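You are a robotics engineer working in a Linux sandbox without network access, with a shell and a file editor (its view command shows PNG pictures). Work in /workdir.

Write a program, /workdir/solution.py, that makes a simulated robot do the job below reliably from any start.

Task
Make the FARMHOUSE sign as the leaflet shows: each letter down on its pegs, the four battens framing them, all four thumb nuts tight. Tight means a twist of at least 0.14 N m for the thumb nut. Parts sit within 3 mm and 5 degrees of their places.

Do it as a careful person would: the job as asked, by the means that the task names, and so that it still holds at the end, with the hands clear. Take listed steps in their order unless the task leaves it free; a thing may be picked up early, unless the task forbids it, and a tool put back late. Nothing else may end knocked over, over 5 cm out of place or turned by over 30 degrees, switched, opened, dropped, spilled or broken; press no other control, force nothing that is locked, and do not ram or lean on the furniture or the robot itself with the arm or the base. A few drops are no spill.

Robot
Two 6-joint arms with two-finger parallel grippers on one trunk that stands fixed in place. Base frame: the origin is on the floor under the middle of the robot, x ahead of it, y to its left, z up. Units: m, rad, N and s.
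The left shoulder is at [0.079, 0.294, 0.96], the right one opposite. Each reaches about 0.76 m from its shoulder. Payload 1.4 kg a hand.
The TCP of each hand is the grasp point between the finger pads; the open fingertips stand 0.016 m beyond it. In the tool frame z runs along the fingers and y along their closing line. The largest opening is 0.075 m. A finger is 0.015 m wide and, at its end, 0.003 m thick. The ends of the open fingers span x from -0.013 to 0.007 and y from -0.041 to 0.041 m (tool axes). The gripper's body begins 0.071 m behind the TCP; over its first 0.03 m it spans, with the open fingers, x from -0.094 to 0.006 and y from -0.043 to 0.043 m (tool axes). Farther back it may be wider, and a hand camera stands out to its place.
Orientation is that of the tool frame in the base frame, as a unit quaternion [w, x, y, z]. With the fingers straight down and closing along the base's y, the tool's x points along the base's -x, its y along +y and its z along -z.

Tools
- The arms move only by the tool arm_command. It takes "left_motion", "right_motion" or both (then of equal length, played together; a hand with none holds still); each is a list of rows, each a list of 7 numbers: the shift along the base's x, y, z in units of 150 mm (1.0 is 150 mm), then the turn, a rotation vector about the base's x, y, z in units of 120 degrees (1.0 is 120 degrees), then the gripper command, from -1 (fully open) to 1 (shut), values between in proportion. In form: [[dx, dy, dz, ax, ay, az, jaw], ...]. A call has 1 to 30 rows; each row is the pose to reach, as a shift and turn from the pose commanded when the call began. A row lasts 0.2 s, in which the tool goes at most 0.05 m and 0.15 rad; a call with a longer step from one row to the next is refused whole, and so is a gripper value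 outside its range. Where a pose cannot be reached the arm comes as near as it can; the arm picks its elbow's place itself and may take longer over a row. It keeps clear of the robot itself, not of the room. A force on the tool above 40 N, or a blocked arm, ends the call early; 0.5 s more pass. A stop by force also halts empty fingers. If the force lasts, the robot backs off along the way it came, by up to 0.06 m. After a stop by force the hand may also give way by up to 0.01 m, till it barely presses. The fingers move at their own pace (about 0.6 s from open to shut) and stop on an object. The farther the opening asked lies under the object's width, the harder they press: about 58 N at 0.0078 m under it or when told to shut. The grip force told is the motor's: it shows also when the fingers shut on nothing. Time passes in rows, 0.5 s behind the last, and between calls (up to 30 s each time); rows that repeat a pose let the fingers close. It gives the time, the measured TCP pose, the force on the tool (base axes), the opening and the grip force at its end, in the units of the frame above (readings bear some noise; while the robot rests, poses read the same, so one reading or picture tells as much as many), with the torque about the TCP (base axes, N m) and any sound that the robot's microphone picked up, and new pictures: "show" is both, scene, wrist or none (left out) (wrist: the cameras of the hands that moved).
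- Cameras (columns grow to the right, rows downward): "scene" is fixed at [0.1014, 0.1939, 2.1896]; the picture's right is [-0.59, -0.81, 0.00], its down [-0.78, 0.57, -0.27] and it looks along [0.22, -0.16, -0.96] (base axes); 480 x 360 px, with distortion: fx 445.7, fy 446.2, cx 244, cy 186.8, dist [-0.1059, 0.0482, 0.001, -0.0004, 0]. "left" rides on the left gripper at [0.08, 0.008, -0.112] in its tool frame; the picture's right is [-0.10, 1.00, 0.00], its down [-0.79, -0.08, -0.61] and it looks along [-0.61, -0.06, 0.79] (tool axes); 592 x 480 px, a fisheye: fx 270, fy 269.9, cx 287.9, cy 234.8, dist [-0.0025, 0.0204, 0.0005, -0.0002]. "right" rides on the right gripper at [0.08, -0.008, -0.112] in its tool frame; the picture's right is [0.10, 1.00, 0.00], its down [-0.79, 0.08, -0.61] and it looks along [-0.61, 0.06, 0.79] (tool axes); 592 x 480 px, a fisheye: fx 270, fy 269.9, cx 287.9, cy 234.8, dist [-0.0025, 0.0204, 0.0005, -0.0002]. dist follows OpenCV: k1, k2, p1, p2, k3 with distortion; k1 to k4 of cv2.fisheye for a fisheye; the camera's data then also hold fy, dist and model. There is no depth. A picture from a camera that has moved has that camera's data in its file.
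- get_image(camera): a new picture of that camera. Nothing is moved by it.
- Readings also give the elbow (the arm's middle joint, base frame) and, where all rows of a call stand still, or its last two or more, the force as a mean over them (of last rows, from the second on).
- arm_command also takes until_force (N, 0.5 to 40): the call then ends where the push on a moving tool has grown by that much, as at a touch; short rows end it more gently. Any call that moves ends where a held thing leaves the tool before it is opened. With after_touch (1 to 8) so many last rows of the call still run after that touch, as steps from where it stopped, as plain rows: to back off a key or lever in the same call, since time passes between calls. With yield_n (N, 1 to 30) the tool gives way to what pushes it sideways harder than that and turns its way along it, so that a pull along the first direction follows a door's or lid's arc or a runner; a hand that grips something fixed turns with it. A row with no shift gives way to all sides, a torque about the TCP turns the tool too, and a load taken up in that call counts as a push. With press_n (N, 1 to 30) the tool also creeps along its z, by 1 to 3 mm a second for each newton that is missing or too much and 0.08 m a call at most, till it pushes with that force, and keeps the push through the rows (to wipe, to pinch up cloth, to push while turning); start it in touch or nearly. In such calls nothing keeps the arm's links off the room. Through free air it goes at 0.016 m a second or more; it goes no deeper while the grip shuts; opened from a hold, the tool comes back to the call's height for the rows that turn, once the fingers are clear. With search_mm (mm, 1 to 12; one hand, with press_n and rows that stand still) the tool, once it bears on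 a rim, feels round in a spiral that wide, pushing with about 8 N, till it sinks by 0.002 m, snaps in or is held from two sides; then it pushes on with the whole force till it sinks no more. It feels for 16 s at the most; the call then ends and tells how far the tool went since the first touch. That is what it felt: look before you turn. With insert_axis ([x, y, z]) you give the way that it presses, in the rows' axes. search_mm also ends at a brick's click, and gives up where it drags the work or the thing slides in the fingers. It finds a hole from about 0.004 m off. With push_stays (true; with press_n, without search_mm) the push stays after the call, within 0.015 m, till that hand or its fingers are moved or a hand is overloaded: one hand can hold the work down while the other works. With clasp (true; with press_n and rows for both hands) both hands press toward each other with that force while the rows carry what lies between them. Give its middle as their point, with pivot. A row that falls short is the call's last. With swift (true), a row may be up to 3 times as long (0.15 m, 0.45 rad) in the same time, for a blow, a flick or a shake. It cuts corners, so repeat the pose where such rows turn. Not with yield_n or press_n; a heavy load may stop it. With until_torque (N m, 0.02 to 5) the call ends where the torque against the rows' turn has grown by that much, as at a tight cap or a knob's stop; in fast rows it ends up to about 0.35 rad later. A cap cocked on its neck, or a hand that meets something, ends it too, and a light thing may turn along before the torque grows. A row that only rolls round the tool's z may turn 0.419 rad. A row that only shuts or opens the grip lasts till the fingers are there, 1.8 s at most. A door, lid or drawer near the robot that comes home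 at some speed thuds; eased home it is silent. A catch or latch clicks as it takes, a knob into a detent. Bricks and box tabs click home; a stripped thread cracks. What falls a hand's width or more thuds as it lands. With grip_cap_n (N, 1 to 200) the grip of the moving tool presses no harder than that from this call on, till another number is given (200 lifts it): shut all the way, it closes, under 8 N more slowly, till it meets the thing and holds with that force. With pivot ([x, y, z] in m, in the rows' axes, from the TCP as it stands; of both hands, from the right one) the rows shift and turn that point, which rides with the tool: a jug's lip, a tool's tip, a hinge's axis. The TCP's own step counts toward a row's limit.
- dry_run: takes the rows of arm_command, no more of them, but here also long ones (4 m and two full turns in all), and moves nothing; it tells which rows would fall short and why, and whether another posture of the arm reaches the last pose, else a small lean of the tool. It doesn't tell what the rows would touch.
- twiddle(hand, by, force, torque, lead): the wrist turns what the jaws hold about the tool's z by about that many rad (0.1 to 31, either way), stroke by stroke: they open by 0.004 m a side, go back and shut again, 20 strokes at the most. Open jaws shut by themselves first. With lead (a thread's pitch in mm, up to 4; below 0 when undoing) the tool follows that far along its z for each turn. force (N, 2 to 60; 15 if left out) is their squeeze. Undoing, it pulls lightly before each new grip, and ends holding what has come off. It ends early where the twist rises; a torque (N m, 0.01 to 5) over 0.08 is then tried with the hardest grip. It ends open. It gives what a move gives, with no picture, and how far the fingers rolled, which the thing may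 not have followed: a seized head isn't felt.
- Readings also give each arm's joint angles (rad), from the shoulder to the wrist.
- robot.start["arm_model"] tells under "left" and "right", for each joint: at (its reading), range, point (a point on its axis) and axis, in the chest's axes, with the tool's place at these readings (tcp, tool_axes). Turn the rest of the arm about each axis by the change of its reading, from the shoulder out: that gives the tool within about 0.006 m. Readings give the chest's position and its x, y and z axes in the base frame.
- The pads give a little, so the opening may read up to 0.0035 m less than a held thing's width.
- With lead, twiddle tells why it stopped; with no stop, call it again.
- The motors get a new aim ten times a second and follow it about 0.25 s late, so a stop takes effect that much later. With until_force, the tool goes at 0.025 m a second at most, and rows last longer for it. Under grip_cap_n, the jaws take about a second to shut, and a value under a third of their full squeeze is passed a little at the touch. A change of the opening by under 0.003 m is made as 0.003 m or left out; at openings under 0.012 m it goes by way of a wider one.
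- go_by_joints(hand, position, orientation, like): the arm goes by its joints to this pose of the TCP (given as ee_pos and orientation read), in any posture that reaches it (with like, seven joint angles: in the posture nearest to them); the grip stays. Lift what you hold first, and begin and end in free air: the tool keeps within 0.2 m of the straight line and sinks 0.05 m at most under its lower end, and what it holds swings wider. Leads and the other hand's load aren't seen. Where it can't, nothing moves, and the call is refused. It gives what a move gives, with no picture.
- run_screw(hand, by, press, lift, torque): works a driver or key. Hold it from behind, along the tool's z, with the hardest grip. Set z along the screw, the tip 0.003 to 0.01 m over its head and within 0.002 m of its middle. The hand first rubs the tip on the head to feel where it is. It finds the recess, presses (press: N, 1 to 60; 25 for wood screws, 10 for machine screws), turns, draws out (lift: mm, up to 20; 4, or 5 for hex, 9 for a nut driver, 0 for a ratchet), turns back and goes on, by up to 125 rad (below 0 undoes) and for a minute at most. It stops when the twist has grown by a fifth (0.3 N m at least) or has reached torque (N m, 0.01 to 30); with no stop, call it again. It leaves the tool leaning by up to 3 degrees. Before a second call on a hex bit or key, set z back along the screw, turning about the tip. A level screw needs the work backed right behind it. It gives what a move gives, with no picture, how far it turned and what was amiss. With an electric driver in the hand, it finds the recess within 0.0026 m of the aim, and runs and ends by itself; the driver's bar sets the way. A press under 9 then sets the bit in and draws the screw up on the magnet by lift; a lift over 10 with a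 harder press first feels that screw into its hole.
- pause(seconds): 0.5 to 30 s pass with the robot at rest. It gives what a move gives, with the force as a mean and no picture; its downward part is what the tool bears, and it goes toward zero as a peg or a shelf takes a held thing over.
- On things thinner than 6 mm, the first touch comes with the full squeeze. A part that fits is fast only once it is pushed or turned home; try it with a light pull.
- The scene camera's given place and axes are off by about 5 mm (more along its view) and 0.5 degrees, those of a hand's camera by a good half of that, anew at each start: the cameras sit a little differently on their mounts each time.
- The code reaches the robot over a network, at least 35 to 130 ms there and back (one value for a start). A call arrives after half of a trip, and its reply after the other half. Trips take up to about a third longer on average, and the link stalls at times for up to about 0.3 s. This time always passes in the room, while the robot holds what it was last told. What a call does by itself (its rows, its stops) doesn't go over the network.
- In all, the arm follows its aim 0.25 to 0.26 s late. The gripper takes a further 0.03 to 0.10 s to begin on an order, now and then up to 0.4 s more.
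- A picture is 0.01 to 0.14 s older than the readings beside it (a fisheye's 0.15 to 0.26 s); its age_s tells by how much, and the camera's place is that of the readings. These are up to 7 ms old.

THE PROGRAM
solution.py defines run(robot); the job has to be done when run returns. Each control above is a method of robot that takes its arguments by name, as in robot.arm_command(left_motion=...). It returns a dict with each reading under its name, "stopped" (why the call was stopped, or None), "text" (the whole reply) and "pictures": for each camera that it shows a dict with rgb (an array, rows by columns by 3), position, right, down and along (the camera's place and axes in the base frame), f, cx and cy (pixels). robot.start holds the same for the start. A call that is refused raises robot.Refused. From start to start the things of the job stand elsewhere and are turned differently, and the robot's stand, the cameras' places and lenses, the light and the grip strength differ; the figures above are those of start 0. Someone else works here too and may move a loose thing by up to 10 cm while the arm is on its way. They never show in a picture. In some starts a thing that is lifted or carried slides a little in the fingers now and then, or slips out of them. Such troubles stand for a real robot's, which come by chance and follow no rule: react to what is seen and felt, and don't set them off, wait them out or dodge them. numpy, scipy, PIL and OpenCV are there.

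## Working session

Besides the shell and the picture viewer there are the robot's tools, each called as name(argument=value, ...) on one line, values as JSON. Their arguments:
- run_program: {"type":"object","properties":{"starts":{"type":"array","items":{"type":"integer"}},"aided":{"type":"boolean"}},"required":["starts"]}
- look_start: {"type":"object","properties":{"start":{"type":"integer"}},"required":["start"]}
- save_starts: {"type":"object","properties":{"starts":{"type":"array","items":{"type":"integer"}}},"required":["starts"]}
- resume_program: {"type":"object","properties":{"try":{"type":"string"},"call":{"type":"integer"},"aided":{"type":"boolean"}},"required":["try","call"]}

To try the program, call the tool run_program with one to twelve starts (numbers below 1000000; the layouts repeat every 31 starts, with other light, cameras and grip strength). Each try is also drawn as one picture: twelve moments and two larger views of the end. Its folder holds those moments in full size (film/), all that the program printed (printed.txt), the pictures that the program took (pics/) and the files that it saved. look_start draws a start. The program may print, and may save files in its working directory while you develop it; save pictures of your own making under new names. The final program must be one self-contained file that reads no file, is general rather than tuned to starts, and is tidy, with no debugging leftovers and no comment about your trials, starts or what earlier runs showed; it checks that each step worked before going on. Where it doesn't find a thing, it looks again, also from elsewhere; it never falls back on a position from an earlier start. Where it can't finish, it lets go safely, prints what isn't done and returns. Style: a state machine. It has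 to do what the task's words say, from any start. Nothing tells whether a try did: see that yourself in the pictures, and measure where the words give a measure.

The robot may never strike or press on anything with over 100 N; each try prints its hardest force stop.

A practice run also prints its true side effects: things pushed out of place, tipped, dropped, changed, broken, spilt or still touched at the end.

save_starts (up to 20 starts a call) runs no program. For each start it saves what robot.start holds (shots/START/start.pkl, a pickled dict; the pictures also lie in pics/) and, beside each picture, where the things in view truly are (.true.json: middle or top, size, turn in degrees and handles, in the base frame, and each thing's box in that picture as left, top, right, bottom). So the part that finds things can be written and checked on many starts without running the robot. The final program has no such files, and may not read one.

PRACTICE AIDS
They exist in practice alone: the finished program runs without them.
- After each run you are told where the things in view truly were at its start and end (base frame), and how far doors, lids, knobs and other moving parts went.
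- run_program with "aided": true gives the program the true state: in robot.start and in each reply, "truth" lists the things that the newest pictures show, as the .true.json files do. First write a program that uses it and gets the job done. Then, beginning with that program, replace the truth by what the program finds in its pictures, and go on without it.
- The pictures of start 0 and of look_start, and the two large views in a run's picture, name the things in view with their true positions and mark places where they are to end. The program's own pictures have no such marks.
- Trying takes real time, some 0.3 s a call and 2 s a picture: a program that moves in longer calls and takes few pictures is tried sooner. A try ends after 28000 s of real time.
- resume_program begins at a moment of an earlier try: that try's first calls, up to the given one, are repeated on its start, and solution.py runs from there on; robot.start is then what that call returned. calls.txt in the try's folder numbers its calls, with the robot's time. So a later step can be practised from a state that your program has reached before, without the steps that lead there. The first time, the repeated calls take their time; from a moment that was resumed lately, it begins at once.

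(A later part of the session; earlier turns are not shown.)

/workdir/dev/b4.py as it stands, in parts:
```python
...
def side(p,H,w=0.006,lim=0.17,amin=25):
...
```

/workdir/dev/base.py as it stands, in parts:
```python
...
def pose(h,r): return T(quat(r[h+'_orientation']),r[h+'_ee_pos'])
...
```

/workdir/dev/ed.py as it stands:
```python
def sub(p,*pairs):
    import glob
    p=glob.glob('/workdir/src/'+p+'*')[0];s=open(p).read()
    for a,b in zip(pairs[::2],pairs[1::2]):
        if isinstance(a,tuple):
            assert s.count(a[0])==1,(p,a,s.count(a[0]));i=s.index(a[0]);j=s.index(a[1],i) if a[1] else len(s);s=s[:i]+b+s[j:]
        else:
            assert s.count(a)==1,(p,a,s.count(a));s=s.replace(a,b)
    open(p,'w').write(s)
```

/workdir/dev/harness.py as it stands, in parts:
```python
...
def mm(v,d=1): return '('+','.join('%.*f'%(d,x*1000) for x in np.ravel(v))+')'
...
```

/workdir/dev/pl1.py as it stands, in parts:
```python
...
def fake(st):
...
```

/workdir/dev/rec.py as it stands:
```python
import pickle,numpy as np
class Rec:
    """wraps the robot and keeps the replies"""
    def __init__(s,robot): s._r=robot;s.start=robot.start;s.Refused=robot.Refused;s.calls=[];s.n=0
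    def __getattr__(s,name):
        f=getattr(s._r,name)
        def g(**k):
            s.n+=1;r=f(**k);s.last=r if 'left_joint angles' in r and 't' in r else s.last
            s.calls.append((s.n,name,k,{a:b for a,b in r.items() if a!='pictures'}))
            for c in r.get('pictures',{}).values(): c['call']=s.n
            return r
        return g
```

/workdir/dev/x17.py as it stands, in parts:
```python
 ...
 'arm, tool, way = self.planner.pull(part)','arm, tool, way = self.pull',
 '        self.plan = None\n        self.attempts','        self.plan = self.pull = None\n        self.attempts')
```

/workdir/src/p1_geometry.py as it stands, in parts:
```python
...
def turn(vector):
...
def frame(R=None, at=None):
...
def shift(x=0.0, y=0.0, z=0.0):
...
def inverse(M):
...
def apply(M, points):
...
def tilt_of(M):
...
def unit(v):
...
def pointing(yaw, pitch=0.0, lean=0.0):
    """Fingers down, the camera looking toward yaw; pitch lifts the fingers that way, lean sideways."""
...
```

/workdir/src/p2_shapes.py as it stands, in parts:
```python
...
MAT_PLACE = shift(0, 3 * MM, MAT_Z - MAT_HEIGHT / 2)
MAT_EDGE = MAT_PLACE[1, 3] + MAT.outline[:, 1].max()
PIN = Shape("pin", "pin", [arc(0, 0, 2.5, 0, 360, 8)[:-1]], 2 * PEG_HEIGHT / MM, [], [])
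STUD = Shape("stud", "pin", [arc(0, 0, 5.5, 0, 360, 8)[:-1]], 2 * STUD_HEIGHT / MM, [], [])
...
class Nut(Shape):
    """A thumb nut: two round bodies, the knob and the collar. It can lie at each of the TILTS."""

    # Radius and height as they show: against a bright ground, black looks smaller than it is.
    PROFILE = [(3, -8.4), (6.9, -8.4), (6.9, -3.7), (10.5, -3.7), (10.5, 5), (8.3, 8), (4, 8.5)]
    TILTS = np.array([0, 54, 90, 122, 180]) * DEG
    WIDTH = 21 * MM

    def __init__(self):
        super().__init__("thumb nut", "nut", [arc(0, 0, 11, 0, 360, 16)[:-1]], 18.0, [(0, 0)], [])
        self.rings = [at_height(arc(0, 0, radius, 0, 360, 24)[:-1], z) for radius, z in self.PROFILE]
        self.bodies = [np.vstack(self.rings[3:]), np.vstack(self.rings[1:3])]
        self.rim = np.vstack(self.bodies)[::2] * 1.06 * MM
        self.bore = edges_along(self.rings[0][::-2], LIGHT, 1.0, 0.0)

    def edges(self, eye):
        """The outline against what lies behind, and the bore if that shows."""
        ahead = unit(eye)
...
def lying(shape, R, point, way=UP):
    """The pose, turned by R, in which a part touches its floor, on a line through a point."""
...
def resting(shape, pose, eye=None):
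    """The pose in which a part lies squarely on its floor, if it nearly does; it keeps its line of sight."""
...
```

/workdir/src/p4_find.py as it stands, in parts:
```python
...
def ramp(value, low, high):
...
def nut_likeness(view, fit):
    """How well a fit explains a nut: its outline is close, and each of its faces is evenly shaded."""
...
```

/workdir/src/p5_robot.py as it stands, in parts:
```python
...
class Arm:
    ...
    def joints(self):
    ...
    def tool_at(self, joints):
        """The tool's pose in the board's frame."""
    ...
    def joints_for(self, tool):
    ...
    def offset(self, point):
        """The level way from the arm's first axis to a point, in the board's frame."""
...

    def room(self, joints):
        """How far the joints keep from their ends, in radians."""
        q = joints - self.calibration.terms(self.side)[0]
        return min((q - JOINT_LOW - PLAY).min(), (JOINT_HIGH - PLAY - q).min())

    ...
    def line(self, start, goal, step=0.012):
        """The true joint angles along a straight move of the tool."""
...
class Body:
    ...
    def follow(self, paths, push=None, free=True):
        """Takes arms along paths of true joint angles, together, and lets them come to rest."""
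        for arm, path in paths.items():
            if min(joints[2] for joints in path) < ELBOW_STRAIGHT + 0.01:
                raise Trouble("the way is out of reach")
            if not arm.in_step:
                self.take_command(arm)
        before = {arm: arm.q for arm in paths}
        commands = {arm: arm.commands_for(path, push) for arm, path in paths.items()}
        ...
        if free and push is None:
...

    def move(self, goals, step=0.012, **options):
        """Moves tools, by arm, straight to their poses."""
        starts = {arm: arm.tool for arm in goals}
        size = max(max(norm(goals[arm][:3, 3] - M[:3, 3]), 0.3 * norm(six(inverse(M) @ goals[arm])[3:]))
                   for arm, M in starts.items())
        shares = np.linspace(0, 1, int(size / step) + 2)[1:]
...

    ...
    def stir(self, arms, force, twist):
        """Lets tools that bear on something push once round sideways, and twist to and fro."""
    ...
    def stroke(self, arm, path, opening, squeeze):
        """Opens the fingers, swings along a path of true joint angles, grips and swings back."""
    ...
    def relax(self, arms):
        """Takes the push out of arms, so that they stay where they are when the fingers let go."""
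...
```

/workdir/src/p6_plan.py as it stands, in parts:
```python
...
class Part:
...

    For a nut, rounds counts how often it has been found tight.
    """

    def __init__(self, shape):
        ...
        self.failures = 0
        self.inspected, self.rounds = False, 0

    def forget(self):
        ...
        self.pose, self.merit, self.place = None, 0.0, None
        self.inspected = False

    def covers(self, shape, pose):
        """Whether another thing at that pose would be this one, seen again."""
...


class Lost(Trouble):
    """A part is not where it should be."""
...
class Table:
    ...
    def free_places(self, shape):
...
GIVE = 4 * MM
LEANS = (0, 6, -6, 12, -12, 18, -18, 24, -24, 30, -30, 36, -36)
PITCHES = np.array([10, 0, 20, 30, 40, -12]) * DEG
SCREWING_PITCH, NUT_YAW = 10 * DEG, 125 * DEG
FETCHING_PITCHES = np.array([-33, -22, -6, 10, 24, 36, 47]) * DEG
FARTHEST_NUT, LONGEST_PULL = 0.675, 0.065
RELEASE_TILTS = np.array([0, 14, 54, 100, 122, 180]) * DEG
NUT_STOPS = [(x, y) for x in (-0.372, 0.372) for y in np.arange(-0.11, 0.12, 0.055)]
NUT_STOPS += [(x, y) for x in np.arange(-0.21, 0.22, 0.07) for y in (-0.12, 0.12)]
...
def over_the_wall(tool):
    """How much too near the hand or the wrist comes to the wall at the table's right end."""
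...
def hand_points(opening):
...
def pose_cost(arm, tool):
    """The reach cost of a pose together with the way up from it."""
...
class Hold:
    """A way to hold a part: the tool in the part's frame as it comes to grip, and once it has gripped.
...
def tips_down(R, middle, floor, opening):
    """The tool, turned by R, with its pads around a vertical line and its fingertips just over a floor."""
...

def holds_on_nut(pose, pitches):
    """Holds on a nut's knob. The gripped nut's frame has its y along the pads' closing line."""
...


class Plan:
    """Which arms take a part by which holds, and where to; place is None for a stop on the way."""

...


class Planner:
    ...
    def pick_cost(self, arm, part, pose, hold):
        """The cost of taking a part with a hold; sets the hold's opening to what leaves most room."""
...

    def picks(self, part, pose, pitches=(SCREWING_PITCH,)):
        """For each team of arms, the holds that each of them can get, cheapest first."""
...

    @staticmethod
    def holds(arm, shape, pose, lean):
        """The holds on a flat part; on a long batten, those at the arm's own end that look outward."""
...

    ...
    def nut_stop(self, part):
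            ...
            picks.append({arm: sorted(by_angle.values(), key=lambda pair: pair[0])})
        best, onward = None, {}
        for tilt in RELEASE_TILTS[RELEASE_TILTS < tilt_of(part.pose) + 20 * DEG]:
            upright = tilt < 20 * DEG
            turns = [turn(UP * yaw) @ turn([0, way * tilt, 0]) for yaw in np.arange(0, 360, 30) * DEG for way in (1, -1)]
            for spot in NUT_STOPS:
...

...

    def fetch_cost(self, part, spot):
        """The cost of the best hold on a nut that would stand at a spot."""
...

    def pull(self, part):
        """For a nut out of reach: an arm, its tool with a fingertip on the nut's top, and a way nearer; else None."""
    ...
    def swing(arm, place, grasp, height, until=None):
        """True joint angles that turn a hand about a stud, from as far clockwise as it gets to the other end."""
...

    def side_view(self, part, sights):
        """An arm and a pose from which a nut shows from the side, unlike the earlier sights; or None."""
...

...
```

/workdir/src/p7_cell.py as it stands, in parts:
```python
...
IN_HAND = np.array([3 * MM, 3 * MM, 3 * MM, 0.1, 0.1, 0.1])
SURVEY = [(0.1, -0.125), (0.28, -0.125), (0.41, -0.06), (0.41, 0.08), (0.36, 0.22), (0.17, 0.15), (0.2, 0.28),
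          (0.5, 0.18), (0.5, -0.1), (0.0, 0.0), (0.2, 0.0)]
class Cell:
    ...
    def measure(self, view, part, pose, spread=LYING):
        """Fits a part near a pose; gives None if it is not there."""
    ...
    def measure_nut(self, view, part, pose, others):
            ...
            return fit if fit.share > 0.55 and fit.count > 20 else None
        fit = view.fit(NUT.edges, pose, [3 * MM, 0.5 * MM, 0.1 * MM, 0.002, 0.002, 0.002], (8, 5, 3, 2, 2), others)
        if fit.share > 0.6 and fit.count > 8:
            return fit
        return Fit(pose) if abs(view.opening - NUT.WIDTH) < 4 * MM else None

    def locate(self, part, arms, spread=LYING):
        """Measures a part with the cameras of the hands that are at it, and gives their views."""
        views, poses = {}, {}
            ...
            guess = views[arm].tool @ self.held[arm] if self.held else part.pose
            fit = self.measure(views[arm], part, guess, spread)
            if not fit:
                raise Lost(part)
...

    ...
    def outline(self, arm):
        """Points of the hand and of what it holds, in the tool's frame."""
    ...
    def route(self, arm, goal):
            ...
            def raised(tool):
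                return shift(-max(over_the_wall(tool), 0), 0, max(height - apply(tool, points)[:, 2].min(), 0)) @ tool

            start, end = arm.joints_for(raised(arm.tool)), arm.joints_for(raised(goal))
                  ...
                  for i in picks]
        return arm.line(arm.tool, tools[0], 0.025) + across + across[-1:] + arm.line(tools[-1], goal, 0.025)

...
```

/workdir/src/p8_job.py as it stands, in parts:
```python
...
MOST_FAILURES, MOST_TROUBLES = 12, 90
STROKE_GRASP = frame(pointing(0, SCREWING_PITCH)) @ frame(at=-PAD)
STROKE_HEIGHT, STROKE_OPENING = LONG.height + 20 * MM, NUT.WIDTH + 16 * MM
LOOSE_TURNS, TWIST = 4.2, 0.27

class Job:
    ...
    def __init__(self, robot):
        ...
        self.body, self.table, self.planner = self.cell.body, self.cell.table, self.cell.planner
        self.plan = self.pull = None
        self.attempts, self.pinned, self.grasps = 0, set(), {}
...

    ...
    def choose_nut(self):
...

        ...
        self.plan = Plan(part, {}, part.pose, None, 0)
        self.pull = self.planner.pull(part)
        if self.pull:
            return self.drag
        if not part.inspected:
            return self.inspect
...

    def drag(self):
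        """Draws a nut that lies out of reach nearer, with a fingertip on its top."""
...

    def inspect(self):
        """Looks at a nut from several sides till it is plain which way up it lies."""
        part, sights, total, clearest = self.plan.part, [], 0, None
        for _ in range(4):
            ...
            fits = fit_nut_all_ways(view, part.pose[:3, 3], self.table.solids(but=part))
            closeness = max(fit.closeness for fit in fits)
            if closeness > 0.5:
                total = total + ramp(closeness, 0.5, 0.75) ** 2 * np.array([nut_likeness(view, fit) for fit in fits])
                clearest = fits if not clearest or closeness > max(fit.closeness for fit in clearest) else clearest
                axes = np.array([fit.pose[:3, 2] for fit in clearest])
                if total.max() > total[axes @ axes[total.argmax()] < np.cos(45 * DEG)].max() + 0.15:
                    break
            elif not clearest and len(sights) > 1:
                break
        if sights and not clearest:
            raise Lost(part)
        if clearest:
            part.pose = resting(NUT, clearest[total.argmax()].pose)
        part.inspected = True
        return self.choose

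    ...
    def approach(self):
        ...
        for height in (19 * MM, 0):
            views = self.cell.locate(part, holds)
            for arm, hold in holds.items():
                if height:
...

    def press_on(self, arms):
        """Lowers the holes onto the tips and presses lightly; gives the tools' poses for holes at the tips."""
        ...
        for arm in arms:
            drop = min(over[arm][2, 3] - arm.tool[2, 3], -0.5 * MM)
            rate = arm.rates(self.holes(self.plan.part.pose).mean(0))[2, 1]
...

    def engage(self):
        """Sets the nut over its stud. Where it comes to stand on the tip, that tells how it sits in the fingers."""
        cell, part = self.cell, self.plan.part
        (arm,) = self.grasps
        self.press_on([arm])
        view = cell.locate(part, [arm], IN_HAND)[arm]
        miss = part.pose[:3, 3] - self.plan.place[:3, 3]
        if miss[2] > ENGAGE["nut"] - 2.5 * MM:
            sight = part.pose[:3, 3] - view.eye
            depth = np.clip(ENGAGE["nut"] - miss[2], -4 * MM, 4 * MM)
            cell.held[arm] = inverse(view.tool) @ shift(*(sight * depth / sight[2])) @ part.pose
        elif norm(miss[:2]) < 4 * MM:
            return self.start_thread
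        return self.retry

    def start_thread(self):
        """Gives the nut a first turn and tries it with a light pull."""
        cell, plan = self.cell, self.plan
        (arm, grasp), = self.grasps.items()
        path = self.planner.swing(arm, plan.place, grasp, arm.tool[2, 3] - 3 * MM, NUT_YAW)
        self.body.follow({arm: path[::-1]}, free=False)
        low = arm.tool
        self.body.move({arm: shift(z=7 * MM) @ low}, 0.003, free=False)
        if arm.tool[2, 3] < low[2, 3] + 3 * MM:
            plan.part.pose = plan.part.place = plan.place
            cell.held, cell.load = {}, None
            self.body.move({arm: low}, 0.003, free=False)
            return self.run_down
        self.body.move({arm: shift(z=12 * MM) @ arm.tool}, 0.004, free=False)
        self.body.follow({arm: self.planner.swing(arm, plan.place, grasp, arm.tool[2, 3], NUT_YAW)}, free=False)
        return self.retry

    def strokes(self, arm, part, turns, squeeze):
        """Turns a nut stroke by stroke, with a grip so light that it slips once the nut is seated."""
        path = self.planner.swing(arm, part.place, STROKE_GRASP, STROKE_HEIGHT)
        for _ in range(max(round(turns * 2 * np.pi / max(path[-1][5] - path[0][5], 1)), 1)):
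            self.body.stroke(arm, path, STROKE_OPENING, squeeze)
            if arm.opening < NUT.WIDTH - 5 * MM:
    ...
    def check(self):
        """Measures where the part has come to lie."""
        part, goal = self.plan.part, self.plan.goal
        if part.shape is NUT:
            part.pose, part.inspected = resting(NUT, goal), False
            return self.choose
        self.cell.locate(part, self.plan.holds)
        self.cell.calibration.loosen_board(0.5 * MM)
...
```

```bash
cd /workdir/dev; (for a in "2 5 8 9" "13 16 21" "23 27 17 1 6" "12 20 25 29 3 4 7 0 10 11 14 15 18 19 22 24 26 28 30"; do python3 pl7.py $a & done; wait) 2>&1 | sort -t r -k2 | sort -k4; nproc
```

```text
6 x0.47 (-362,228) r0.631 l1 p47/47(-372,-55) t0 2s
25 x0.46 (337,252) r0.631 r1 p47/47(372,-55) t0 2s
29 x0.47 (155,217) r0.633 r3 p47/47(372,-110) t0 2s
12 x0.47 (361,199) r0.635 r1 p47/47(372,-110) t0 2s
20 x0.46 (33,212) r0.635 r2 p47/47(372,-110) t0 2s
3 x0.47 (-341,247) r0.646 l1 p47/47(-372,-55) t0 1s
15 x0.42 (346,265) r0.646 r2 p47/47(372,-55) t0 1s
6 x0.47 (280,231) r0.649 r2 p47/47(372,-110) t0 2s
24 x0.46 (297,250) r0.650 r2 p47/47(372,-110) t0 1s
26 x0.41 (298,281) r0.652 r2 p47/47(372,-110) t0 1s
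11 x0.40 (230,316) r0.655 r2 p47/47(372,-55) t0 1s
8 x0.47 (-306,233) r0.660 l2 p47/47(-372,-110) t0 1s
28 x0.42 (-345,296) r0.667 l2 p47/47(-372,-55) t0 1s
17 x0.47 (232,275) r0.670 r3 p47/47(372,-110) t0 1s
27 x0.47 (-38,217) r0.671 PULL r p45 yaw97 elbow-0.47 w(64,-13) | r3 p47/47(372,-110) t0 3s
23 x0.52 (291,226) r0.672 r3 p47/47(372,-110) t0 1s
12 x0.47 (-268,265) r0.674 l3 p47/47(-372,-55) t0 1s
21 x0.42 (254,320) r0.682 PULL r p45 yaw105 elbow-0.58 w(0,-60) | r1 p47/47(372,-55) t0 6s
5 x0.51 (-369,223) r0.688 PULL l p48 yaw112 elbow-0.56 w(0,-30) | l2 p47/47(-372,-110) t0 3s
16 x0.48 (-305,259) r0.695 PULL l p51 yaw69 elbow-0.55 w(0,-65) | l1 p47/47(-372,-55) t0 6s
8 x0.47 (278,280) r0.700 PULL r p54 yaw80 elbow-0.62 w(21,-61) | r2 p47/47(372,-110) t0 4s
2 x0.41 (-270,338) r0.702 PULL l p51 yaw65 elbow-0.63 w(-21,-62) | l1 p47/47(-372,0) t0 5s
13 x0.46 (290,301) r0.710 PULL r p57 yaw77 elbow-0.67 w(-29,-58) | r2 p47/47(-372,-110) t0 5s
5 x0.51 (313,270) r0.715 PULL r p57 yaw106 elbow-0.63 w(0,-65) | r2 p47/47(372,-110) t0 4s
9 x0.51 (-308,272) r0.719 PULL l p57 yaw73 elbow-0.69 w(0,-65) | l2 p47/47(-372,-110) t0 2s
23 x0.52 (-238,260) r0.729 PULL l p57 yaw72 elbow-0.81 w(-43,-48) | PULL l p45 yaw76 elbow-0.55 w(-30,-19) | l2 p47/47(-372,-110) t0 5s
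2
```

```bash
cd /workdir; grep -l "^drag" runs/028_*/trace.txt; for s in 2 5 13; do echo == $s; grep -A9 "^drag" runs/028_start$s*/trace.txt | head -60 | cut -c1-150; done
```

```text
runs/028_start16/trace.txt
runs/028_start17/trace.txt
runs/028_start21/trace.txt
runs/028_start23/trace.txt
runs/028_start5/trace.txt
runs/028_start8/trace.txt
== 2
runs/028_start21/trace.txt:drag 417 t619 rt1617 
runs/028_start21/trace.txt-    move 419 (0.9,-0.2,1.8) F[5.9, 1.9, 0.8]
runs/028_start21/trace.txt-    move 421 (-2.9,0.7,1.3) F[0.4, -0.3, 3.4]
runs/028_start21/trace.txt-  see 423 r 0.00/0 (-0.0,0.0,-0.0) o0.0
runs/028_start21/trace.txt-    fit thumb nut 0.96/54 (0.6,8.2,-0.3) tilt0.2
runs/028_start21/trace.txt-    move 424 (-2.8,0.8,2.4) F[-11.9, -0.3, 3.7]
runs/028_start21/trace.txt-    move 425 (-0.3,-0.1,1.7) F[-13.3, 0.9, 3.3]
runs/028_start21/trace.txt-  see 426 r 0.00/0 (-0.0,0.0,-0.0) o0.0
runs/028_start21/trace.txt-    fit thumb nut 1.00/52 (1.7,1.5,-0.3) tilt0.3
runs/028_start21/trace.txt-    move 427 (1.8,-1.7,1.6) F[-11.2, -0.3, 4.2]
--
runs/028_start21/trace.txt:drag 434 t656 rt1659 
runs/028_start21/trace.txt-    move 436 (-2.3,-2.5,-1.9) F[-0.6, -1.1, 2.5]
runs/028_start21/trace.txt-  see 438 r 0.00/0 (-0.0,0.0,-0.0) o0.0
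runs/028_start21/trace.txt-    fit thumb nut 0.96/52 (0.4,1.4,-0.7) tilt0.1
runs/028_start21/trace.txt-    move 439 (-2.8,-1.6,-1.0) F[-10.9, 0.5, 3.6]
runs/028_start21/trace.txt-    move 440 (0.5,0.2,1.0) F[-9.4, 0.8, 3.6]
runs/028_start21/trace.txt-  see 441 r 0.00/0 (-0.0,0.0,-0.0) o0.0
runs/028_start21/trace.txt-    fit thumb nut 0.96/50 (-1.5,1.5,-0.6) tilt0.2
runs/028_start21/trace.txt-    move 442 (1.6,-1.1,-0.4) F[-11.8, -2.2, 3.6]
runs/028_start21/trace.txt-    move 443 (1.5,4.0,8.3) F[-9.9, -0.8, 3.5]
--
runs/028_start21/trace.txt:drag 448 t684 rt1692 
runs/028_start21/trace.txt-    move 450 (-0.7,-1.2,-3.3) F[3.1, -0.4, 1.5]
runs/028_start21/trace.txt-  see 452 r 0.00/0 (-0.0,0.0,-0.0) o0.0
runs/028_start21/trace.txt-    fit thumb nut 0.94/51 (0.5,1.3,-0.7) tilt0.1
runs/028_start21/trace.txt-    move 453 (-2.7,-1.7,-2.4) F[-10.1, 1.1, 2.6]
runs/028_start21/trace.txt-    move 454 (1.0,-1.2,-1.5) F[-11.5, 1.0, 3.0]
runs/028_start21/trace.txt-  see 455 r 0.00/0 (-0.0,0.0,-0.0) o0.0
runs/028_start21/trace.txt-    fit thumb nut 0.94/49 (0.2,0.0,-0.5) tilt0.1
runs/028_start21/trace.txt-    move 456 (0.6,-1.3,-2.9) F[-11.1, 0.3, 3.9]
runs/028_start21/trace.txt-    move 457 (-1.0,0.3,-1.6) F[4.7, 0.5, -3.2]
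--
runs/028_start21/trace.txt:drag 463 t713 rt1729 
runs/028_start21/trace.txt-    move 465 (-0.6,-4.8,-2.8) F[-2.4, -0.1, 2.7]
runs/028_start21/trace.txt-  see 467 r 0.00/0 (-0.0,0.0,-0.0) o0.0
runs/028_start21/trace.txt-    fit thumb nut 0.98/57 (0.4,3.3,-0.6) tilt0.2
runs/028_start21/trace.txt-    move 468 (-1.1,-3.0,0.5) F[-10.9, 0.0, 2.8]
runs/028_start21/trace.txt-    move 469 (0.2,-2.0,-4.6) F[-13.2, 0.0, 3.2]
runs/028_start21/trace.txt-    move 470 (-1.0,-0.5,0.7) F[1.1, 0.6, -3.4]
runs/028_start21/trace.txt-  see 471 r 0.00/0 (-0.0,0.0,-0.0) o0.0
runs/028_start21/trace.txt-    fit thumb nut 0.89/47 (-0.4,1.1,-0.5) tilt0.3
runs/028_start21/trace.txt-    move 472 (0.1,-1.7,-3.3) F[-10.6, -1.0, 2.8]
--
runs/028_start21/trace.txt:drag 486 t756 rt1787 
runs/028_start21/trace.txt-    move 488 (-0.7,-2.6,-4.8) F[1.0, 0.5, 2.4]
runs/028_start21/trace.txt-  see 490 r 0.00/0 (-0.0,0.0,-0.0) o0.0
runs/028_start21/trace.txt-    fit thumb nut 0.98/53 (0.2,-0.7,-0.4) tilt0.2
runs/028_start21/trace.txt-    move 491 (0.2,-0.6,0.3) F[-8.8, 0.2, 3.4]
runs/028_start21/trace.txt-  see 492 r 0.00/0 (-0.0,0.0,-0.0) o0.0
runs/028_start21/trace.txt-    fit thumb nut 0.94/49 (0.2,0.6,-0.6) tilt0.3
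runs/028_start21/trace.txt-    move 493 (-0.2,-1.4,-0.7) F[-10.6, -0.3, 3.7]
runs/028_start21/trace.txt-    move 494 (-0.8,4.2,8.5) F[-7.4, 0.7, 4.6]
runs/028_start21/trace.txt-    move 495 (-0.3,-0.4,-2.3) F[9.1, 0.0, -4.6]
--
runs/028_start23/trace.txt:drag 153 t281 rt581 
runs/028_start23/trace.txt-    move 155 (3.4,-0.4,2.5) F[6.5, -1.7, 1.1]
runs/028_start23/trace.txt-    move 157 (2.6,-4.4,-8.1) F[-11.8, -0.3, 3.3]
runs/028_start23/trace.txt-  see 159 l 0.00/0 (0.0,0.0,-0.0) o0.0
runs/028_start23/trace.txt-    fit thumb nut 0.83/44 (3.1,1.3,-0.8) tilt0.1
== 5
drag 168 t264 rt633 
    move 169 (0.5,0.5,4.2) F[6.2, -2.3, 1.2]
    move 171 (-0.2,-1.5,-2.3) F[2.1, 0.1, 2.4]
  see 173 l 0.00/0 (-0.0,0.0,-0.0) o0.0
    fit thumb nut 1.00/51 (1.3,1.6,0.1) tilt0.2
    move 174 (-1.3,0.8,1.5) F[-12.7, -1.2, 4.0]
  see 175 l 0.00/0 (-0.0,0.0,-0.0) o0.0
    fit thumb nut 0.90/47 (-0.9,-0.3,-0.3) tilt0.3
    move 176 (-0.0,1.9,3.0) F[1.6, 1.4, 2.1]
    move 177 (-0.3,0.4,0.0) F[1.9, 0.0, 3.3]
--
drag 183 t298 rt682 
    move 184 (2.2,-0.8,1.9) F[6.0, 0.2, 1.6]
    move 186 (2.1,-1.8,-3.5) F[-12.7, 0.2, 3.7]
  see 188 r 0.00/0 (0.0,0.0,-0.0) o0.0
    fit thumb nut 0.87/45 (-1.0,0.0,0.2) tilt0.2
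    move 189 (1.2,-1.4,-1.8) F[-13.4, 0.0, 4.5]
    move 190 (0.8,1.2,2.5) F[-12.2, 0.3, 4.6]
    move 191 (0.2,0.3,1.2) F[-3.5, -0.9, 3.3]
  see 192 r 0.00/0 (0.0,0.0,-0.0) o0.0
    fit thumb nut 0.96/52 (-0.4,-1.0,-0.1) tilt0.3
--
drag 201 t333 rt724 
    move 202 (-0.8,-0.9,2.3) F[6.6, -1.1, 0.4]
    move 204 (-1.7,-0.6,-2.0) F[1.7, 1.9, 2.0]
  see 206 l 0.00/0 (-0.0,0.0,-0.0) o0.0
    fit thumb nut 0.88/46 (0.7,2.4,-0.1) tilt0.2
    move 207 (1.2,0.1,0.8) F[-13.1, -1.1, 3.0]
  see 208 l 0.00/0 (-0.0,0.0,-0.0) o0.0
    fit thumb nut 0.90/46 (-1.6,0.7,-0.1) tilt0.3
    move 209 (2.2,2.0,3.3) F[-8.7, -2.0, 2.9]
    move 210 (-1.1,0.6,1.2) F[-13.3, -2.3, 2.3]
--
drag 216 t362 rt759 
    move 217 (0.7,0.7,3.1) F[7.1, 1.9, 1.1]
    move 219 (-2.2,-2.2,-2.3) F[-11.3, 0.0, 3.6]
  see 221 r 0.00/0 (0.0,0.0,-0.0) o0.0
    fit thumb nut 0.90/47 (-1.6,4.2,-0.4) tilt0.1
    move 222 (0.7,0.5,0.7) F[-14.5, 1.8, 4.0]
  see 223 r 0.00/0 (0.0,0.0,-0.0) o0.0
    fit thumb nut 0.93/50 (-0.2,-0.1,-0.1) tilt0.3
    move 224 (0.1,0.8,2.8) F[-10.5, 1.0, 4.5]
    move 225 (-0.1,-0.4,-1.9) F[-8.2, 0.9, 4.9]
--
drag 230 t392 rt794 
    move 231 (-2.4,1.0,1.2) F[6.6, -1.8, 2.0]
    move 233 (1.1,-0.2,1.5) F[0.8, 0.7, 3.0]
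  see 235 l 0.00/0 (-0.0,0.0,-0.0) o0.0
    fit thumb nut 1.00/52 (1.0,1.7,0.0) tilt0.2
    move 236 (-0.1,-0.3,0.6) F[-11.1, -0.2, 3.1]
  see 237 l 0.00/0 (-0.0,0.0,-0.0) o0.0
    fit thumb nut 0.86/44 (-0.5,-0.0,-0.4) tilt0.3
    move 238 (-0.2,1.3,1.2) F[-12.8, -0.9, 4.5]
    move 239 (-0.6,4.6,8.4) F[2.0, 0.7, 3.2]
--
drag 244 t420 rt831 
    move 245 (-0.7,0.3,3.0) F[5.8, 1.0, 0.4]
    move 247 (-1.3,0.9,-3.4) F[-10.5, -0.2, 3.5]
  see 249 r 0.00/0 (0.0,0.0,-0.0) o0.0
    fit thumb nut 0.94/49 (-2.7,3.2,-0.2) tilt0.1
== 13
```

```bash
cd /workdir/dev; cat > ln1.py <<'E'
from pl1 import *
tb,arms,P=fake(23)
arm=arms[0]
o=apply(inverse(arm.calibration.board),SHOULDER['left']+JOINT_POINTS[0])
for pitch in (36,42,47,52,57):
  s=''
  for lean in (0,15,25,35,45,55):
    best=(0,)
    for yaw in np.arange(30,151,7.5)*DEG:
        R=turn(UP*yaw)@turn([lean*DEG,0,0])@pointing(0,pitch*DEG)
        for r in np.arange(.66,.78,.004):
            c=np.r_[o[0]+.05,o[1]+np.sqrt(r*r-.0025),TABLE_Z+.009]
            T=tips_down(R,c+UP*1.5*MM+R[:,2]*3*MM,TABLE_Z,NUT.WIDTH+16*MM)
            pts=apply(T,hand_points(NUT.WIDTH+16*MM))
            if np.isfinite(pose_cost(arm,T)): best=max(best,(r,yaw/DEG,(pts[-len(BODY_POINTS):,2].min()-TABLE_Z)*1e3,(apply(T,PAD)[2]-TABLE_Z)*1e3,(apply(T,WRIST_POINTS)[:,2].min()-TABLE_Z)*1e3))
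    s+=' | l%d '%lean+('r%.3f y%d body%.0f pad%.0f w%.0f'%best if len(best)>1 else '-')
  print(pitch,s)
E
python3 ln1.py; cat ../src/p3_view.py | sed -n 1,169p
```

```text
36  | l0 - | l15 - | l25 r0.672 y52 body39 pad19 w171 | l35 r0.696 y45 body36 pad21 w159 | l45 r0.720 y29 body26 pad23 w142 | l55 r0.736 y29 body15 pad24 w120
42  | l0 r0.660 y90 body29 pad11 w171 | l15 r0.672 y59 body28 pad16 w171 | l25 r0.688 y52 body26 pad19 w164 | l35 r0.708 y45 body24 pad21 w152 | l45 r0.728 y37 body21 pad23 w136 | l55 r0.740 y37 body12 pad24 w116
47  | l0 r0.676 y97 body16 pad11 w163 | l15 r0.688 y67 body16 pad16 w163 | l25 r0.700 y59 body15 pad19 w157 | l35 r0.716 y52 body14 pad21 w146 | l45 r0.732 y45 body12 pad23 w130 | l55 r0.744 y37 body9 pad24 w111
52  | l0 r0.696 y82 body4 pad11 w154 | l15 r0.700 y75 body4 pad16 w154 | l25 r0.712 y59 body3 pad19 w148 | l35 r0.724 y52 body3 pad21 w138 | l45 r0.736 y52 body3 pad23 w124 | l55 r0.748 y37 body3 pad24 w106
57  | l0 r0.708 y90 body-9 pad11 w143 | l15 r0.712 y82 body-9 pad16 w144 | l25 r0.724 y59 body-8 pad19 w139 | l35 r0.732 y59 body-7 pad21 w130 | l45 r0.740 y52 body-6 pad23 w117 | l55 r0.748 y52 body-5 pad24 w100
# ---------------------------------------------------------------- pictures

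def sample(image, pixels):
    grid = pixels.astype(np.float32).reshape(len(pixels), -1, 2)
    values = cv2.remap(image, grid[..., 0], grid[..., 1], cv2.INTER_CUBIC)
    return values.reshape(pixels.shape[:-1] + image.shape[2:])


class Fit:
    """A pose found in a picture, with the share of its edges that agree and their number."""

    def __init__(self, pose, share=0.0, count=0, information=None, closeness=0.0):
        self.pose, self.share, self.count, self.information = pose, share, count, information
        self.closeness = closeness

    @property
    def merit(self):
        """Edges that agree, less twice those that do not."""
        return self.count * (3 - 2 / max(self.share, 0.01))


class View:
    """A picture of a hand camera, with the pose of the tool that carries the camera."""

    def __init__(self, picture, tool, mount, opening, gains):
        self.lens = picture
        self.tool, self.mount, self.opening = tool, mount, opening
        self.rgb = cv2.GaussianBlur(np.asarray(picture["rgb"], np.float32), (0, 0), 0.6) * np.float32(gains)
        self.level = cv2.GaussianBlur(self.rgb.mean(2), (0, 0), 1.5) + 15

    @property
    def camera(self):
        return self.tool @ self.mount

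    @property
    def eye(self):
        return self.camera[:3, 3]

    def project(self, points):
        """Pixels of points in the camera's frame."""
        k = self.lens["dist"]
        off = np.hypot(points[..., 0], points[..., 1]) + 1e-12
        angle = np.arctan2(off, points[..., 2])
        a2 = angle * angle
        scale = angle * (1 + a2 * (k[0] + a2 * (k[1] + a2 * (k[2] + a2 * k[3])))) / off
        return np.stack([points[..., 0] * scale * self.lens["f"] + self.lens["cx"],
                         points[..., 1] * scale * self.lens["fy"] + self.lens["cy"]], -1)

    def pixels(self, points):
        return self.project(apply(inverse(self.camera), points))

    def inside(self, pixels, margin=4):
        rows, columns = self.rgb.shape[:2]
        u, v = pixels[..., 0], pixels[..., 1]
        return ((u > margin) & (u < columns - margin) & (v > margin) & (v < rows - margin)
                & (np.hypot(u - self.lens["cx"], v - self.lens["cy"]) < 1.11 * self.lens["f"] - margin))

    def past_fingers(self, points, margin=0.01):
        """Which points, in the tool's frame, the hand does not hide."""
        eye = self.mount[:3, 3]

        def bearing(p):
            d = p - eye
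            return np.arctan2(-d[..., 0], d[..., 2]), d[..., 1] / (np.hypot(d[..., 0], d[..., 2]) + 1e-9)

        ahead, across = bearing(points)
        free = ahead < 50 * DEG
        for sign in (1, -1):
            lines = [bearing((line * MM + [0, self.opening / 2, 0]) * [1, sign, 1])
                     for line in (FINGER_BACK, FINGER_PAD, FINGER_BACK * [1, 0, 1])]
            spans = np.array([np.interp(ahead, *line) for line in lines])
            beyond = np.maximum(sign * points[..., 1], sign * eye[1]) > self.opening / 2 - 2 * MM
            free &= ~(beyond & (ahead > lines[0][0][0] - margin) & (across > spans.min(0) - margin)
                      & (across < spans.max(0) + margin))
        return free

    def shows(self, points, solids=()):
        """Which points lie in the picture, hidden neither by the hand nor by (shape, pose) solids."""
        seen = self.inside(self.pixels(points)) & self.past_fingers(apply(inverse(self.tool), points))
        for shape, pose in solids:
            which = np.flatnonzero(seen)
            start, eye = apply(inverse(pose), points[which]), apply(inverse(pose), self.eye)
            way = unit(eye - start)
            reach = shape.radius + shape.height
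            near = norm(np.cross(start, way), axis=1) < reach
            which, start, way = which[near], start[near], way[near]
            rise = np.where(np.abs(way[:, 2]) < 0.2, 0.2, way[:, 2])
            heights = np.linspace(-0.5, 0.5, 9) * shape.height
            along = np.maximum((heights - start[:, 2:]) / rise[:, None], 0)
            seen[which] = shape.gap(start[:, None] + along[..., None] * way[:, None]).min(1) > 1.5 * MM
        return seen

    def visible_edges(self, edges, pose, solids=()):
        """The edges of a thing at a pose that are in sight; edges is a function of the eye's place."""
        own = edges(apply(inverse(pose), self.eye))
        return own[self.shows(apply(pose, own[:, :3]), solids)]

    def search(self, edges, X, reach):
        """Looks across each edge, at X in the camera's frame, for the step in its channel."""
        points = apply(X, edges[:, :3])
        at = self.project(points)
        along = unit(self.project(points + 1e-4 * edges[:, 3:6] @ X[:3, :3].T) - at)
        across = np.c_[-along[:, 1], along[:, 0]]
        steps = np.arange(-reach - 1.5, reach + 1.6, 0.5)
        lines = at[:, None] + steps[None, :, None] * across[:, None]
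        colours = sum(sample(self.rgb, lines + offset * along[:, None]) for offset in (-1, 0, 1)) / 3
        change, steps = colours[:, 4:] - colours[:, :-4], steps[2:-2]
        channels = edges[:, 6].astype(int)
        slope = np.einsum("nsc,nc->ns", change, CHANNELS[channels])
        slope[channels == ANY] = norm(change[channels == ANY] @ ANY_CHANGE.T, axis=2)
        peak = (slope[:, 1:-1] >= slope[:, :-2]) & (slope[:, 1:-1] >= slope[:, 2:])
        merit = np.where(peak, slope[:, 1:-1], 0) * np.exp(-0.5 * (steps[1:-1] / reach) ** 2)
        best, row = merit.argmax(1) + 1, np.arange(len(edges))
        a, b, c = slope[row, best - 1], slope[row, best], slope[row, best + 1]
        offset = steps[best] + np.clip(0.25 * (a - c) / np.minimum(a - 2 * b + c, -1e-6), -0.5, 0.5)
        found = at + offset[:, None] * across
        contrast = b / np.maximum(sample(self.level, found[:, None])[:, 0], 15)
        weight = np.clip(contrast / 0.12, 0, 1) * (contrast > 0.04) * peak[row, best - 1] * self.inside(found)
        return found, across, weight

    def align(self, edges, X, prior, reaches, start=None):
        """Moves edges from X in the camera's frame onto the picture; prior weighs the move."""
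        pose = X if start is None else start
        if len(edges) < 8:
            return Fit(pose, information=np.zeros((6, 6)))
        points = edges[:, :3]
        families = edges[:, 6:7] == np.unique(edges[:, 6])
        swell = np.zeros(families.shape[1])
        stiffness = np.diag(np.r_[np.zeros(6), np.full(len(swell), 4.0)])
        stiffness[:6, :6] = prior
        for reach in reaches:
            found, across, weight = self.search(edges, pose, reach)
            for step in range(3):
                seen = apply(pose, points)
                at = self.project(seen)
                slopes = np.stack([((self.project(seen + 1e-5 * axis) - at) * across).sum(1) / 1e-5
                                   for axis in pose[:3, :3].T], 1)
                J = np.c_[slopes, np.cross(points, slopes), families]
                error = ((found - at) * across).sum(1) - families @ swell
                spread = max(0.4, 0.35 * reach * 0.65 ** step)
                w = weight / (1 + (error / spread) ** 2) ** 1.5 / max(0.7, spread) ** 2
                H = J.T @ (J * w[:, None])
                d = np.linalg.solve(H + stiffness, J.T @ (w * error) - stiffness @ np.r_[six(inverse(X) @ pose), swell])
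                pose, swell = pose @ small(d), swell + d[6:]
        agree = (np.abs(error) < 0.9) & (weight > 0)
        information = H[:6, :6] - H[:6, 6:] @ np.linalg.solve((H + stiffness)[6:, 6:], H[6:, :6])
        return Fit(pose, agree.mean(), int(agree.sum()), information, np.mean(weight / (1 + (error / 0.5) ** 2)))

    def fit(self, edges, pose, spread, reaches, solids=(), start=None):
        """Fits edges near a pose; spread is its doubt, in its own axes."""
        to_camera = inverse(self.camera)
        prior = np.diag(1 / np.square(spread))
        fit = Fit(pose if start is None else start)
        for part in (reaches[:-2], reaches[-2:]):
            if len(part):
                shown = self.visible_edges(edges, fit.pose, solids)
                fit = self.align(shown, to_camera @ pose, prior, part, to_camera @ fit.pose)
                fit.pose = self.camera @ fit.pose
        return fit

    def from_above(self, xs, ys, z):
        """The picture laid onto a level grid, and where that grid is in sight."""
        x, y = np.meshgrid(xs, ys)
        points = np.stack([x, y, np.full_like(x, z)], -1)
        pixels = self.pixels(points)
        seen = self.inside(pixels) & self.past_fingers(apply(inverse(self.tool), points), 0.02)
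        return sample(self.rgb, pixels), seen
```

```bash
cd /workdir/dev; cat > x18.py <<'E'
from ed import sub
sub('p5',
'''    def room(self, joints):''','''    def within_reach(self, tool):
        """The pose, drawn toward the shoulder as far as the elbow needs."""
        for _ in range(20):
            if self.joints_for(tool)[2] > JOINT_LOW[2] - 0.05:
                break
            tool = shift(*(-2 * MM * unit(self.offset(tool[:3, 3])))) @ tool
        return tool

    def room(self, joints):''',
'''        starts = {arm: arm.tool for arm in goals}
''','''        starts = {arm: arm.tool for arm in goals}
        goals = {arm: arm.within_reach(goal) for arm, goal in goals.items()}
''',
'''            if min(joints[2] for joints in path) < ELBOW_STRAIGHT + 0.01:''','''            if path[-1][2] < ELBOW_STRAIGHT + 0.01:''')
sub('p7',
'''                return shift(-max(over_the_wall(tool), 0), 0, max(height - apply(tool, points)[:, 2].min(), 0)) @ tool
''','''                rise = max(height - apply(tool, points)[:, 2].min(), 0)
                return arm.within_reach(shift(-max(over_the_wall(tool), 0), 0, rise) @ tool)
''',
'''arm.line(tools[-1], goal, 0.025)''','''arm.line(tools[-1], arm.within_reach(goal), 0.025)''',
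('''        fit = view.fit(NUT.edges, pose, [3 * MM''','''        return Fit(pose) if abs(view.op'''),
'''        farther = shift(*(NUT.NEARER * unit((pose[:3, 3] - view.eye) * [1, 1, 0])))
        fit = view.fit(NUT.edges, inverse(farther) @ pose, NUT_IN_HAND, (8, 5, 3, 2, 2), others)
        if fit.share > 0.6 and fit.count > 8:
            fit.pose = farther @ fit.pose
            return fit
''',
'''SURVEY = [''','''NUT_IN_HAND = np.array([3 * MM, 0.5 * MM, 0.1 * MM, 0.002, 0.002, 0.002])
SURVEY = [''',
'''    def locate(self, part, arms, spread=LYING):
        """Measures a part with the cameras of the hands that are at it, and gives their views."""''',
'''    def locate(self, part, arms, spread=LYING, just_seen=False):
        """Measures a part with the cameras of the hands that are at it, and gives their views."""''',
'''            fit = self.measure(views[arm], part, guess, spread)
''','''            fit = self.measure(views[arm], part, guess, spread) or (just_seen and Fit(guess))
''')
sub('p2','''    WIDTH = 21 * MM
''','''    WIDTH = 21 * MM
    # Between the fingers its outline shows it this much nearer than it is.
    NEARER = 2.2 * MM
''',
'''MAT_EDGE = MAT_PLACE[1, 3] + MAT.outline[:, 1].max()
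''','')
sub('p6',
'''    For a nut, rounds counts how often it has been found tight.
''','''    For a nut, laid_axis is its axis as it was last let go, and rounds counts how often it has been found tight.
''',
'''        self.inspected, self.rounds = False, 0
''','''        self.inspected, self.laid_axis, self.rounds = False, np.zeros(3), 0
''',
'''        self.inspected = False

''','''        self.inspected, self.laid_axis = False, np.zeros(3)

''',
'''LEANS = (0, 6, -6, 12, -12, 18, -18, 24, -24, 30, -30, 36, -36)
''','''BATTEN_LEANS = np.array([0, 6, -6, 12, -12, 18, -18, 24, -24, 30, -30, 36, -36]) * DEG
FAR_NUT_LEANS = np.array([0, 25, -25, 35, -35, 45, -45, 55, -55]) * DEG
''',
'''SCREWING_PITCH, NUT_YAW = 10 * DEG, 125 * DEG
''','''SCREWING_PITCHES, NUT_YAW = np.array([10, 20]) * DEG, 125 * DEG
''',
'''FARTHEST_NUT, LONGEST_PULL = 0.675, 0.065
RELEASE_TILTS = np.array([0, 14, 54, 100, 122, 180]) * DEG
''','''RELEASE_TILTS = np.array([0, 14, 24, 54, 100, 106, 180]) * DEG
''',
('def holds_on_nut(','class Plan:'),'''def holds_on_nut(pose, pitches, lean=0.0):
    """Holds on a nut's knob; a lean lays the hand flatter, for reach. The gripped nut's y runs from pad to pad."""
    axis, centre = pose[:3, 2], pose[:3, 3]
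    floor, heading = centre[2] + (NUT.rim @ pose[2, :3]).min(), np.arctan2(axis[1], axis[0])
    for yaw in heading + np.arange(0, 360, 15) * DEG:
        across = pointing(yaw)[:, 1]
        skew = axis @ across
        if abs(skew) < 0.6:
            square = unit(axis - skew * across)
            gripped = frame(np.c_[np.cross(across, square), across, square], centre)
            for pitch in pitches:
                R = turn(lean * np.cross(across, UP)) @ pointing(yaw, pitch)
                middle = centre + axis * 1.5 * MM + pointing(yaw, pitch)[:, 2] * 3 * MM
                middle -= skew * across * 1.5 * MM
                coming, closed = (tips_down(R, middle, floor, NUT.WIDTH + spare) for spare in (16 * MM, 0))
                cost = abs(pitch - SCREWING_PITCHES[0]) + 6 * abs(skew) + 3 * abs(lean)
                cost += 8 * max(pitch - 45 * DEG, -25 * DEG - pitch, 0)
                yield Hold(inverse(pose) @ coming, inverse(gripped) @ shift(z=-2 * MM) @ closed, NUT.WIDTH, cost, True)


''',
('    def picks(self','    @staticmethod\n    def holds('),'''    def picks(self, part, pose, pitches=SCREWING_PITCHES):
        """For each team of arms, the holds that each of them can get, cheapest first."""
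        shape = part.shape
        for team in [self.arms] if shape is LONG else [[arm] for arm in self.arms]:
            far = shape is NUT and pitches is FETCHING_PITCHES and 0.65 < norm(team[0].offset(pose[:3, 3])) < 0.78
            for lean in BATTEN_LEANS if isinstance(shape, Batten) else FAR_NUT_LEANS if far else [0]:
                options = {}
                for arm in team:
                    holds = (holds_on_nut(pose, pitches[-2:] if far else pitches, lean) if shape is NUT
                             else self.holds(arm, shape, pose, lean))
                    costs = [(self.pick_cost(arm, part, pose, hold), hold) for hold in holds]
                    options[arm] = sorted((pair for pair in costs if np.isfinite(pair[0])), key=lambda pair: pair[0])
                if all(options.values()):
                    yield options
                    if max(own[0][0] for own in options.values()) < 0.6:
                        break

''',
'''        best, onward = None, {}
''','''        picks = sorted(picks, key=lambda options: min(own[0][0] for own in options.values()))[:2]
        best, onward = None, {}
''',
'''            upright = tilt < 20 * DEG
''','''            upright = tilt < 30 * DEG
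''',
('    def fetch_cost(','    @staticmethod\n    def swing('),'',
'''    def side_view(self''','''    def stroke(self, arm, place):
        """The swing of a hand that turns a nut on its stud; the farther that is, the more the fingers are pitched."""
        pitch = np.interp(norm(arm.offset(place[:3, 3])), (0.45, 0.53), (10 * DEG, 26 * DEG))
        return self.swing(arm, place, frame(pointing(0, pitch)) @ frame(at=-PAD), LONG.height + 20 * MM)

    def side_view(self''')
sub('p8',
'''STROKE_GRASP = frame(pointing(0, SCREWING_PITCH)) @ frame(at=-PAD)
STROKE_HEIGHT, STROKE_OPENING = LONG.height + 20 * MM, NUT.WIDTH + 16 * MM
''','''STROKE_OPENING = NUT.WIDTH + 16 * MM
''',
'self.plan = self.pull = None','self.plan = None',
'''        self.pull = self.planner.pull(part)
        if self.pull:
            return self.drag
''','',
('    def drag(self)','    def inspect(self)'),'',
('''            closeness = max(fit.closeness for fit in fits)
''','''        part.inspected = True'''),'''            closeness = max(fit.closeness for fit in fits)
            if closeness > 0.5:
                axes, likeness = np.array([fit.pose[:3, 2] for fit in fits]), np.array([nut_likeness(view, fit) for fit in fits])
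                end_on = abs(axes[likeness.argmax()] @ sights[-1]) > 0.8
                weight = ramp(closeness, 0.5, 0.75) ** 2 * (0.1 if end_on else 1)
                total = total + weight * (likeness + 0.08 * axes @ part.laid_axis)
                clearest = max(clearest, (weight, fits), key=lambda pair: pair[0])
                if total.max() > total[axes @ axes[total.argmax()] < np.cos(45 * DEG)].max() + 0.15:
                    break
            elif not clearest[1] and len(sights) > 1:
                raise Lost(part)
        if clearest[1]:
            part.pose = resting(NUT, clearest[1][total.argmax()].pose)
''',
'self.plan.part, [], 0, None','self.plan.part, [], 0, (0, None)',
'''            views = self.cell.locate(part, holds)
''','''            views = self.cell.locate(part, holds, just_seen=part.shape is NUT and not height)
            if part.shape is NUT:
                part.pose = frame(planned[:3, :3], part.pose[:3, 3])
''',
('    def engage(self)','    def strokes(self'),'''    def engage(self):
        """Sets the nut over its stud. Where it comes to stand on the tip, that tells how it sits in the fingers."""
        cell, part = self.cell, self.plan.part
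        (arm,) = self.grasps
        self.press_on([arm], 2 * MM)
        for force in (0, 1.5):
            if force:
                self.body.stir([arm], force, 0)
            view = cell.locate(part, [arm], IN_HAND)[arm]
            miss = part.pose[:3, 3] - self.plan.place[:3, 3]
            if miss[2] < ENGAGE["nut"] - 2.5 * MM:
                self.grasps = {arm: inverse(cell.held[arm]) @ view.to_arm}
                return self.start_thread if norm(miss[:2]) < 4 * MM else self.retry
        if miss[2] > ENGAGE["nut"] - 0.8 * MM:
            sight = part.pose[:3, 3] - view.eye
            depth = max(ENGAGE["nut"] - miss[2], -4 * MM)
            cell.held[arm] = inverse(view.tool) @ shift(*(sight * depth / sight[2])) @ part.pose
        return self.retry

    def start_thread(self):
        """Gives the nut a first turn under a light push."""
        cell, plan = self.cell, self.plan
        (arm, grasp), = self.grasps.items()
        path = self.planner.swing(arm, plan.place, grasp, arm.tool[2, 3] - 3 * MM, NUT_YAW)
        self.body.follow({arm: path[::-1]}, free=False)
        self.body.relax([arm])
        plan.part.pose = plan.part.place = plan.place
        cell.held, cell.load = {}, None
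        return self.run_down

''',
'''        path = self.planner.swing(arm, part.place, STROKE_GRASP, STROKE_HEIGHT)
        for _ in''','''        path = self.planner.stroke(arm, part.place)
        for _ in''',
'''        path = self.planner.swing(arm, part.place, STROKE_GRASP, STROKE_HEIGHT)
        start = arm.tool_at(path[4 if part.rounds else 0])
''','''        path = self.planner.stroke(arm, part.place)
        start = arm.tool_at(path[:5][-1 if part.rounds else 0])
''',
'''    def press_on(self, arms):''','''    def press_on(self, arms, beyond=0.0):''',
'''            drop = min(over[arm][2, 3] - arm.tool[2, 3], -0.5 * MM)''','''            drop = min(over[arm][2, 3] - arm.tool[2, 3], -0.5 * MM) - beyond''',
'''        part, goal = self.plan.part, self.plan.goal
        if part.shape is NUT:
            part.pose, part.inspected = resting(NUT, goal), False
''','''        part, goal = self.plan.part, self.plan.goal
        part.failures += self.plan.place is None
        if part.shape is NUT:
            part.pose, part.inspected, part.laid_axis = resting(NUT, goal), False, goal[:3, 2]
''')
E
python3 x18.py; cat > pl8.py <<'E'
from pl1 import *
from harness import mm
for st in map(int,sys.argv[1:]):
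    tb,arms,P=fake(st)
    for p in tb.parts:
        if p.shape is not NUT: p.place=tb.free_places(p.shape)[0];p.pose=p.place
    for p in [p for p in tb.parts if p.shape is NUT and p.pose is not None]:
        at=p.pose[:3,3]*[1,1,0];p.pose=lying(NUT,np.eye(3),at);o=[];t0=time.time();r=min(norm(a.offset(at)) for a in arms)
        if r<.645: continue
        pl=P.plan(p)
        if not pl: o.append('NONE')
        else:
            (a,h),=pl.holds.items();T=p.pose@h.coming;G=pl.goal@h.tool
            o.append('%s%.1f p%.0f/%.0f lean%.0f elbow%.2f %s t%.0f'%(a.side[0],pl.cost,np.arccos(-T[2,2])/DEG,np.arccos(-G[2,2])/DEG,np.arcsin(T[2,1])/DEG,a.joints_for(T)[2],mm(pl.goal[:2,3],0),tilt_of(pl.goal)/DEG))
        print('r%.3f'%r,st,mm(at[:2],0),' | '.join(o),'%.0fs'%(time.time()-t0),flush=True)
    o=''
    for place in PLACES[NUT]:
        arm=max(arms,key=lambda a:a.outward*place[0,3]);path=P.stroke(arm,place);o+=' r%.3f:%.0f'%(norm(arm.offset(place[:3,3])),(path[-1][5]-path[0][5])/DEG)
    print('swing',st,o)
E
(python3 pl8.py 2 5 8 9 13 16 & python3 pl8.py 21 23 27 17 12 22 ; wait) | sort
```

```text
r0.660 8 (-306,233) l1.7 p47/47 lean0 elbow-0.68 (-372,-110) t0 1s
r0.670 17 (232,275) r2.7 p47/47 lean0 elbow-0.83 (372,-110) t0 2s
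r0.671 27 (-38,217) r5.2 p52/52 lean-25 elbow-0.56 (372,-110) t0 2s
r0.672 23 (291,226) r3.5 p47/47 lean0 elbow-0.91 (372,-110) t0 1s
r0.674 12 (-268,265) l3.3 p47/47 lean0 elbow-0.89 (-372,-55) t0 1s
r0.682 21 (254,320) r4.9 p52/52 lean25 elbow-0.68 (372,0) t0 1s
r0.688 5 (-369,223) l5.3 p52/52 lean25 elbow-0.76 (-372,-110) t0 1s
r0.695 16 (-305,259) l6.3 p52/52 lean-25 elbow-0.87 (-372,-55) t0 1s
r0.700 8 (278,280) r7.9 p52/52 lean25 elbow-0.95 (-372,-110) t0 1s
r0.702 2 (-270,338) l8.5 p52/52 lean25 elbow-0.99 (-372,110) t0 1s
r0.710 13 (290,301) NONE 0s
r0.715 5 (313,270) NONE 0s
r0.719 9 (-308,272) NONE 0s
r0.729 23 (-238,260) NONE 0s
swing 12  r0.357:208 r0.466:212 r0.369:209 r0.480:211
swing 13  r0.395:209 r0.500:210 r0.369:213 r0.475:210
swing 16  r0.386:209 r0.498:210 r0.370:209 r0.482:211
swing 17  r0.374:209 r0.488:208 r0.335:208 r0.449:209
swing 2  r0.313:208 r0.423:209 r0.309:208 r0.420:209
swing 21  r0.304:208 r0.416:209 r0.307:208 r0.421:213
swing 22  r0.231:210 r0.342:208 r0.251:207 r0.363:209
swing 23  r0.411:209 r0.525:162 r0.390:209 r0.504:206
swing 27  r0.370:209 r0.481:207 r0.354:208 r0.466:208
swing 5  r0.403:209 r0.517:178 r0.390:209 r0.503:206
swing 8  r0.387:209 r0.494:209 r0.376:213 r0.485:207
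swing 9  r0.392:209 r0.506:198 r0.390:209 r0.504:211
```

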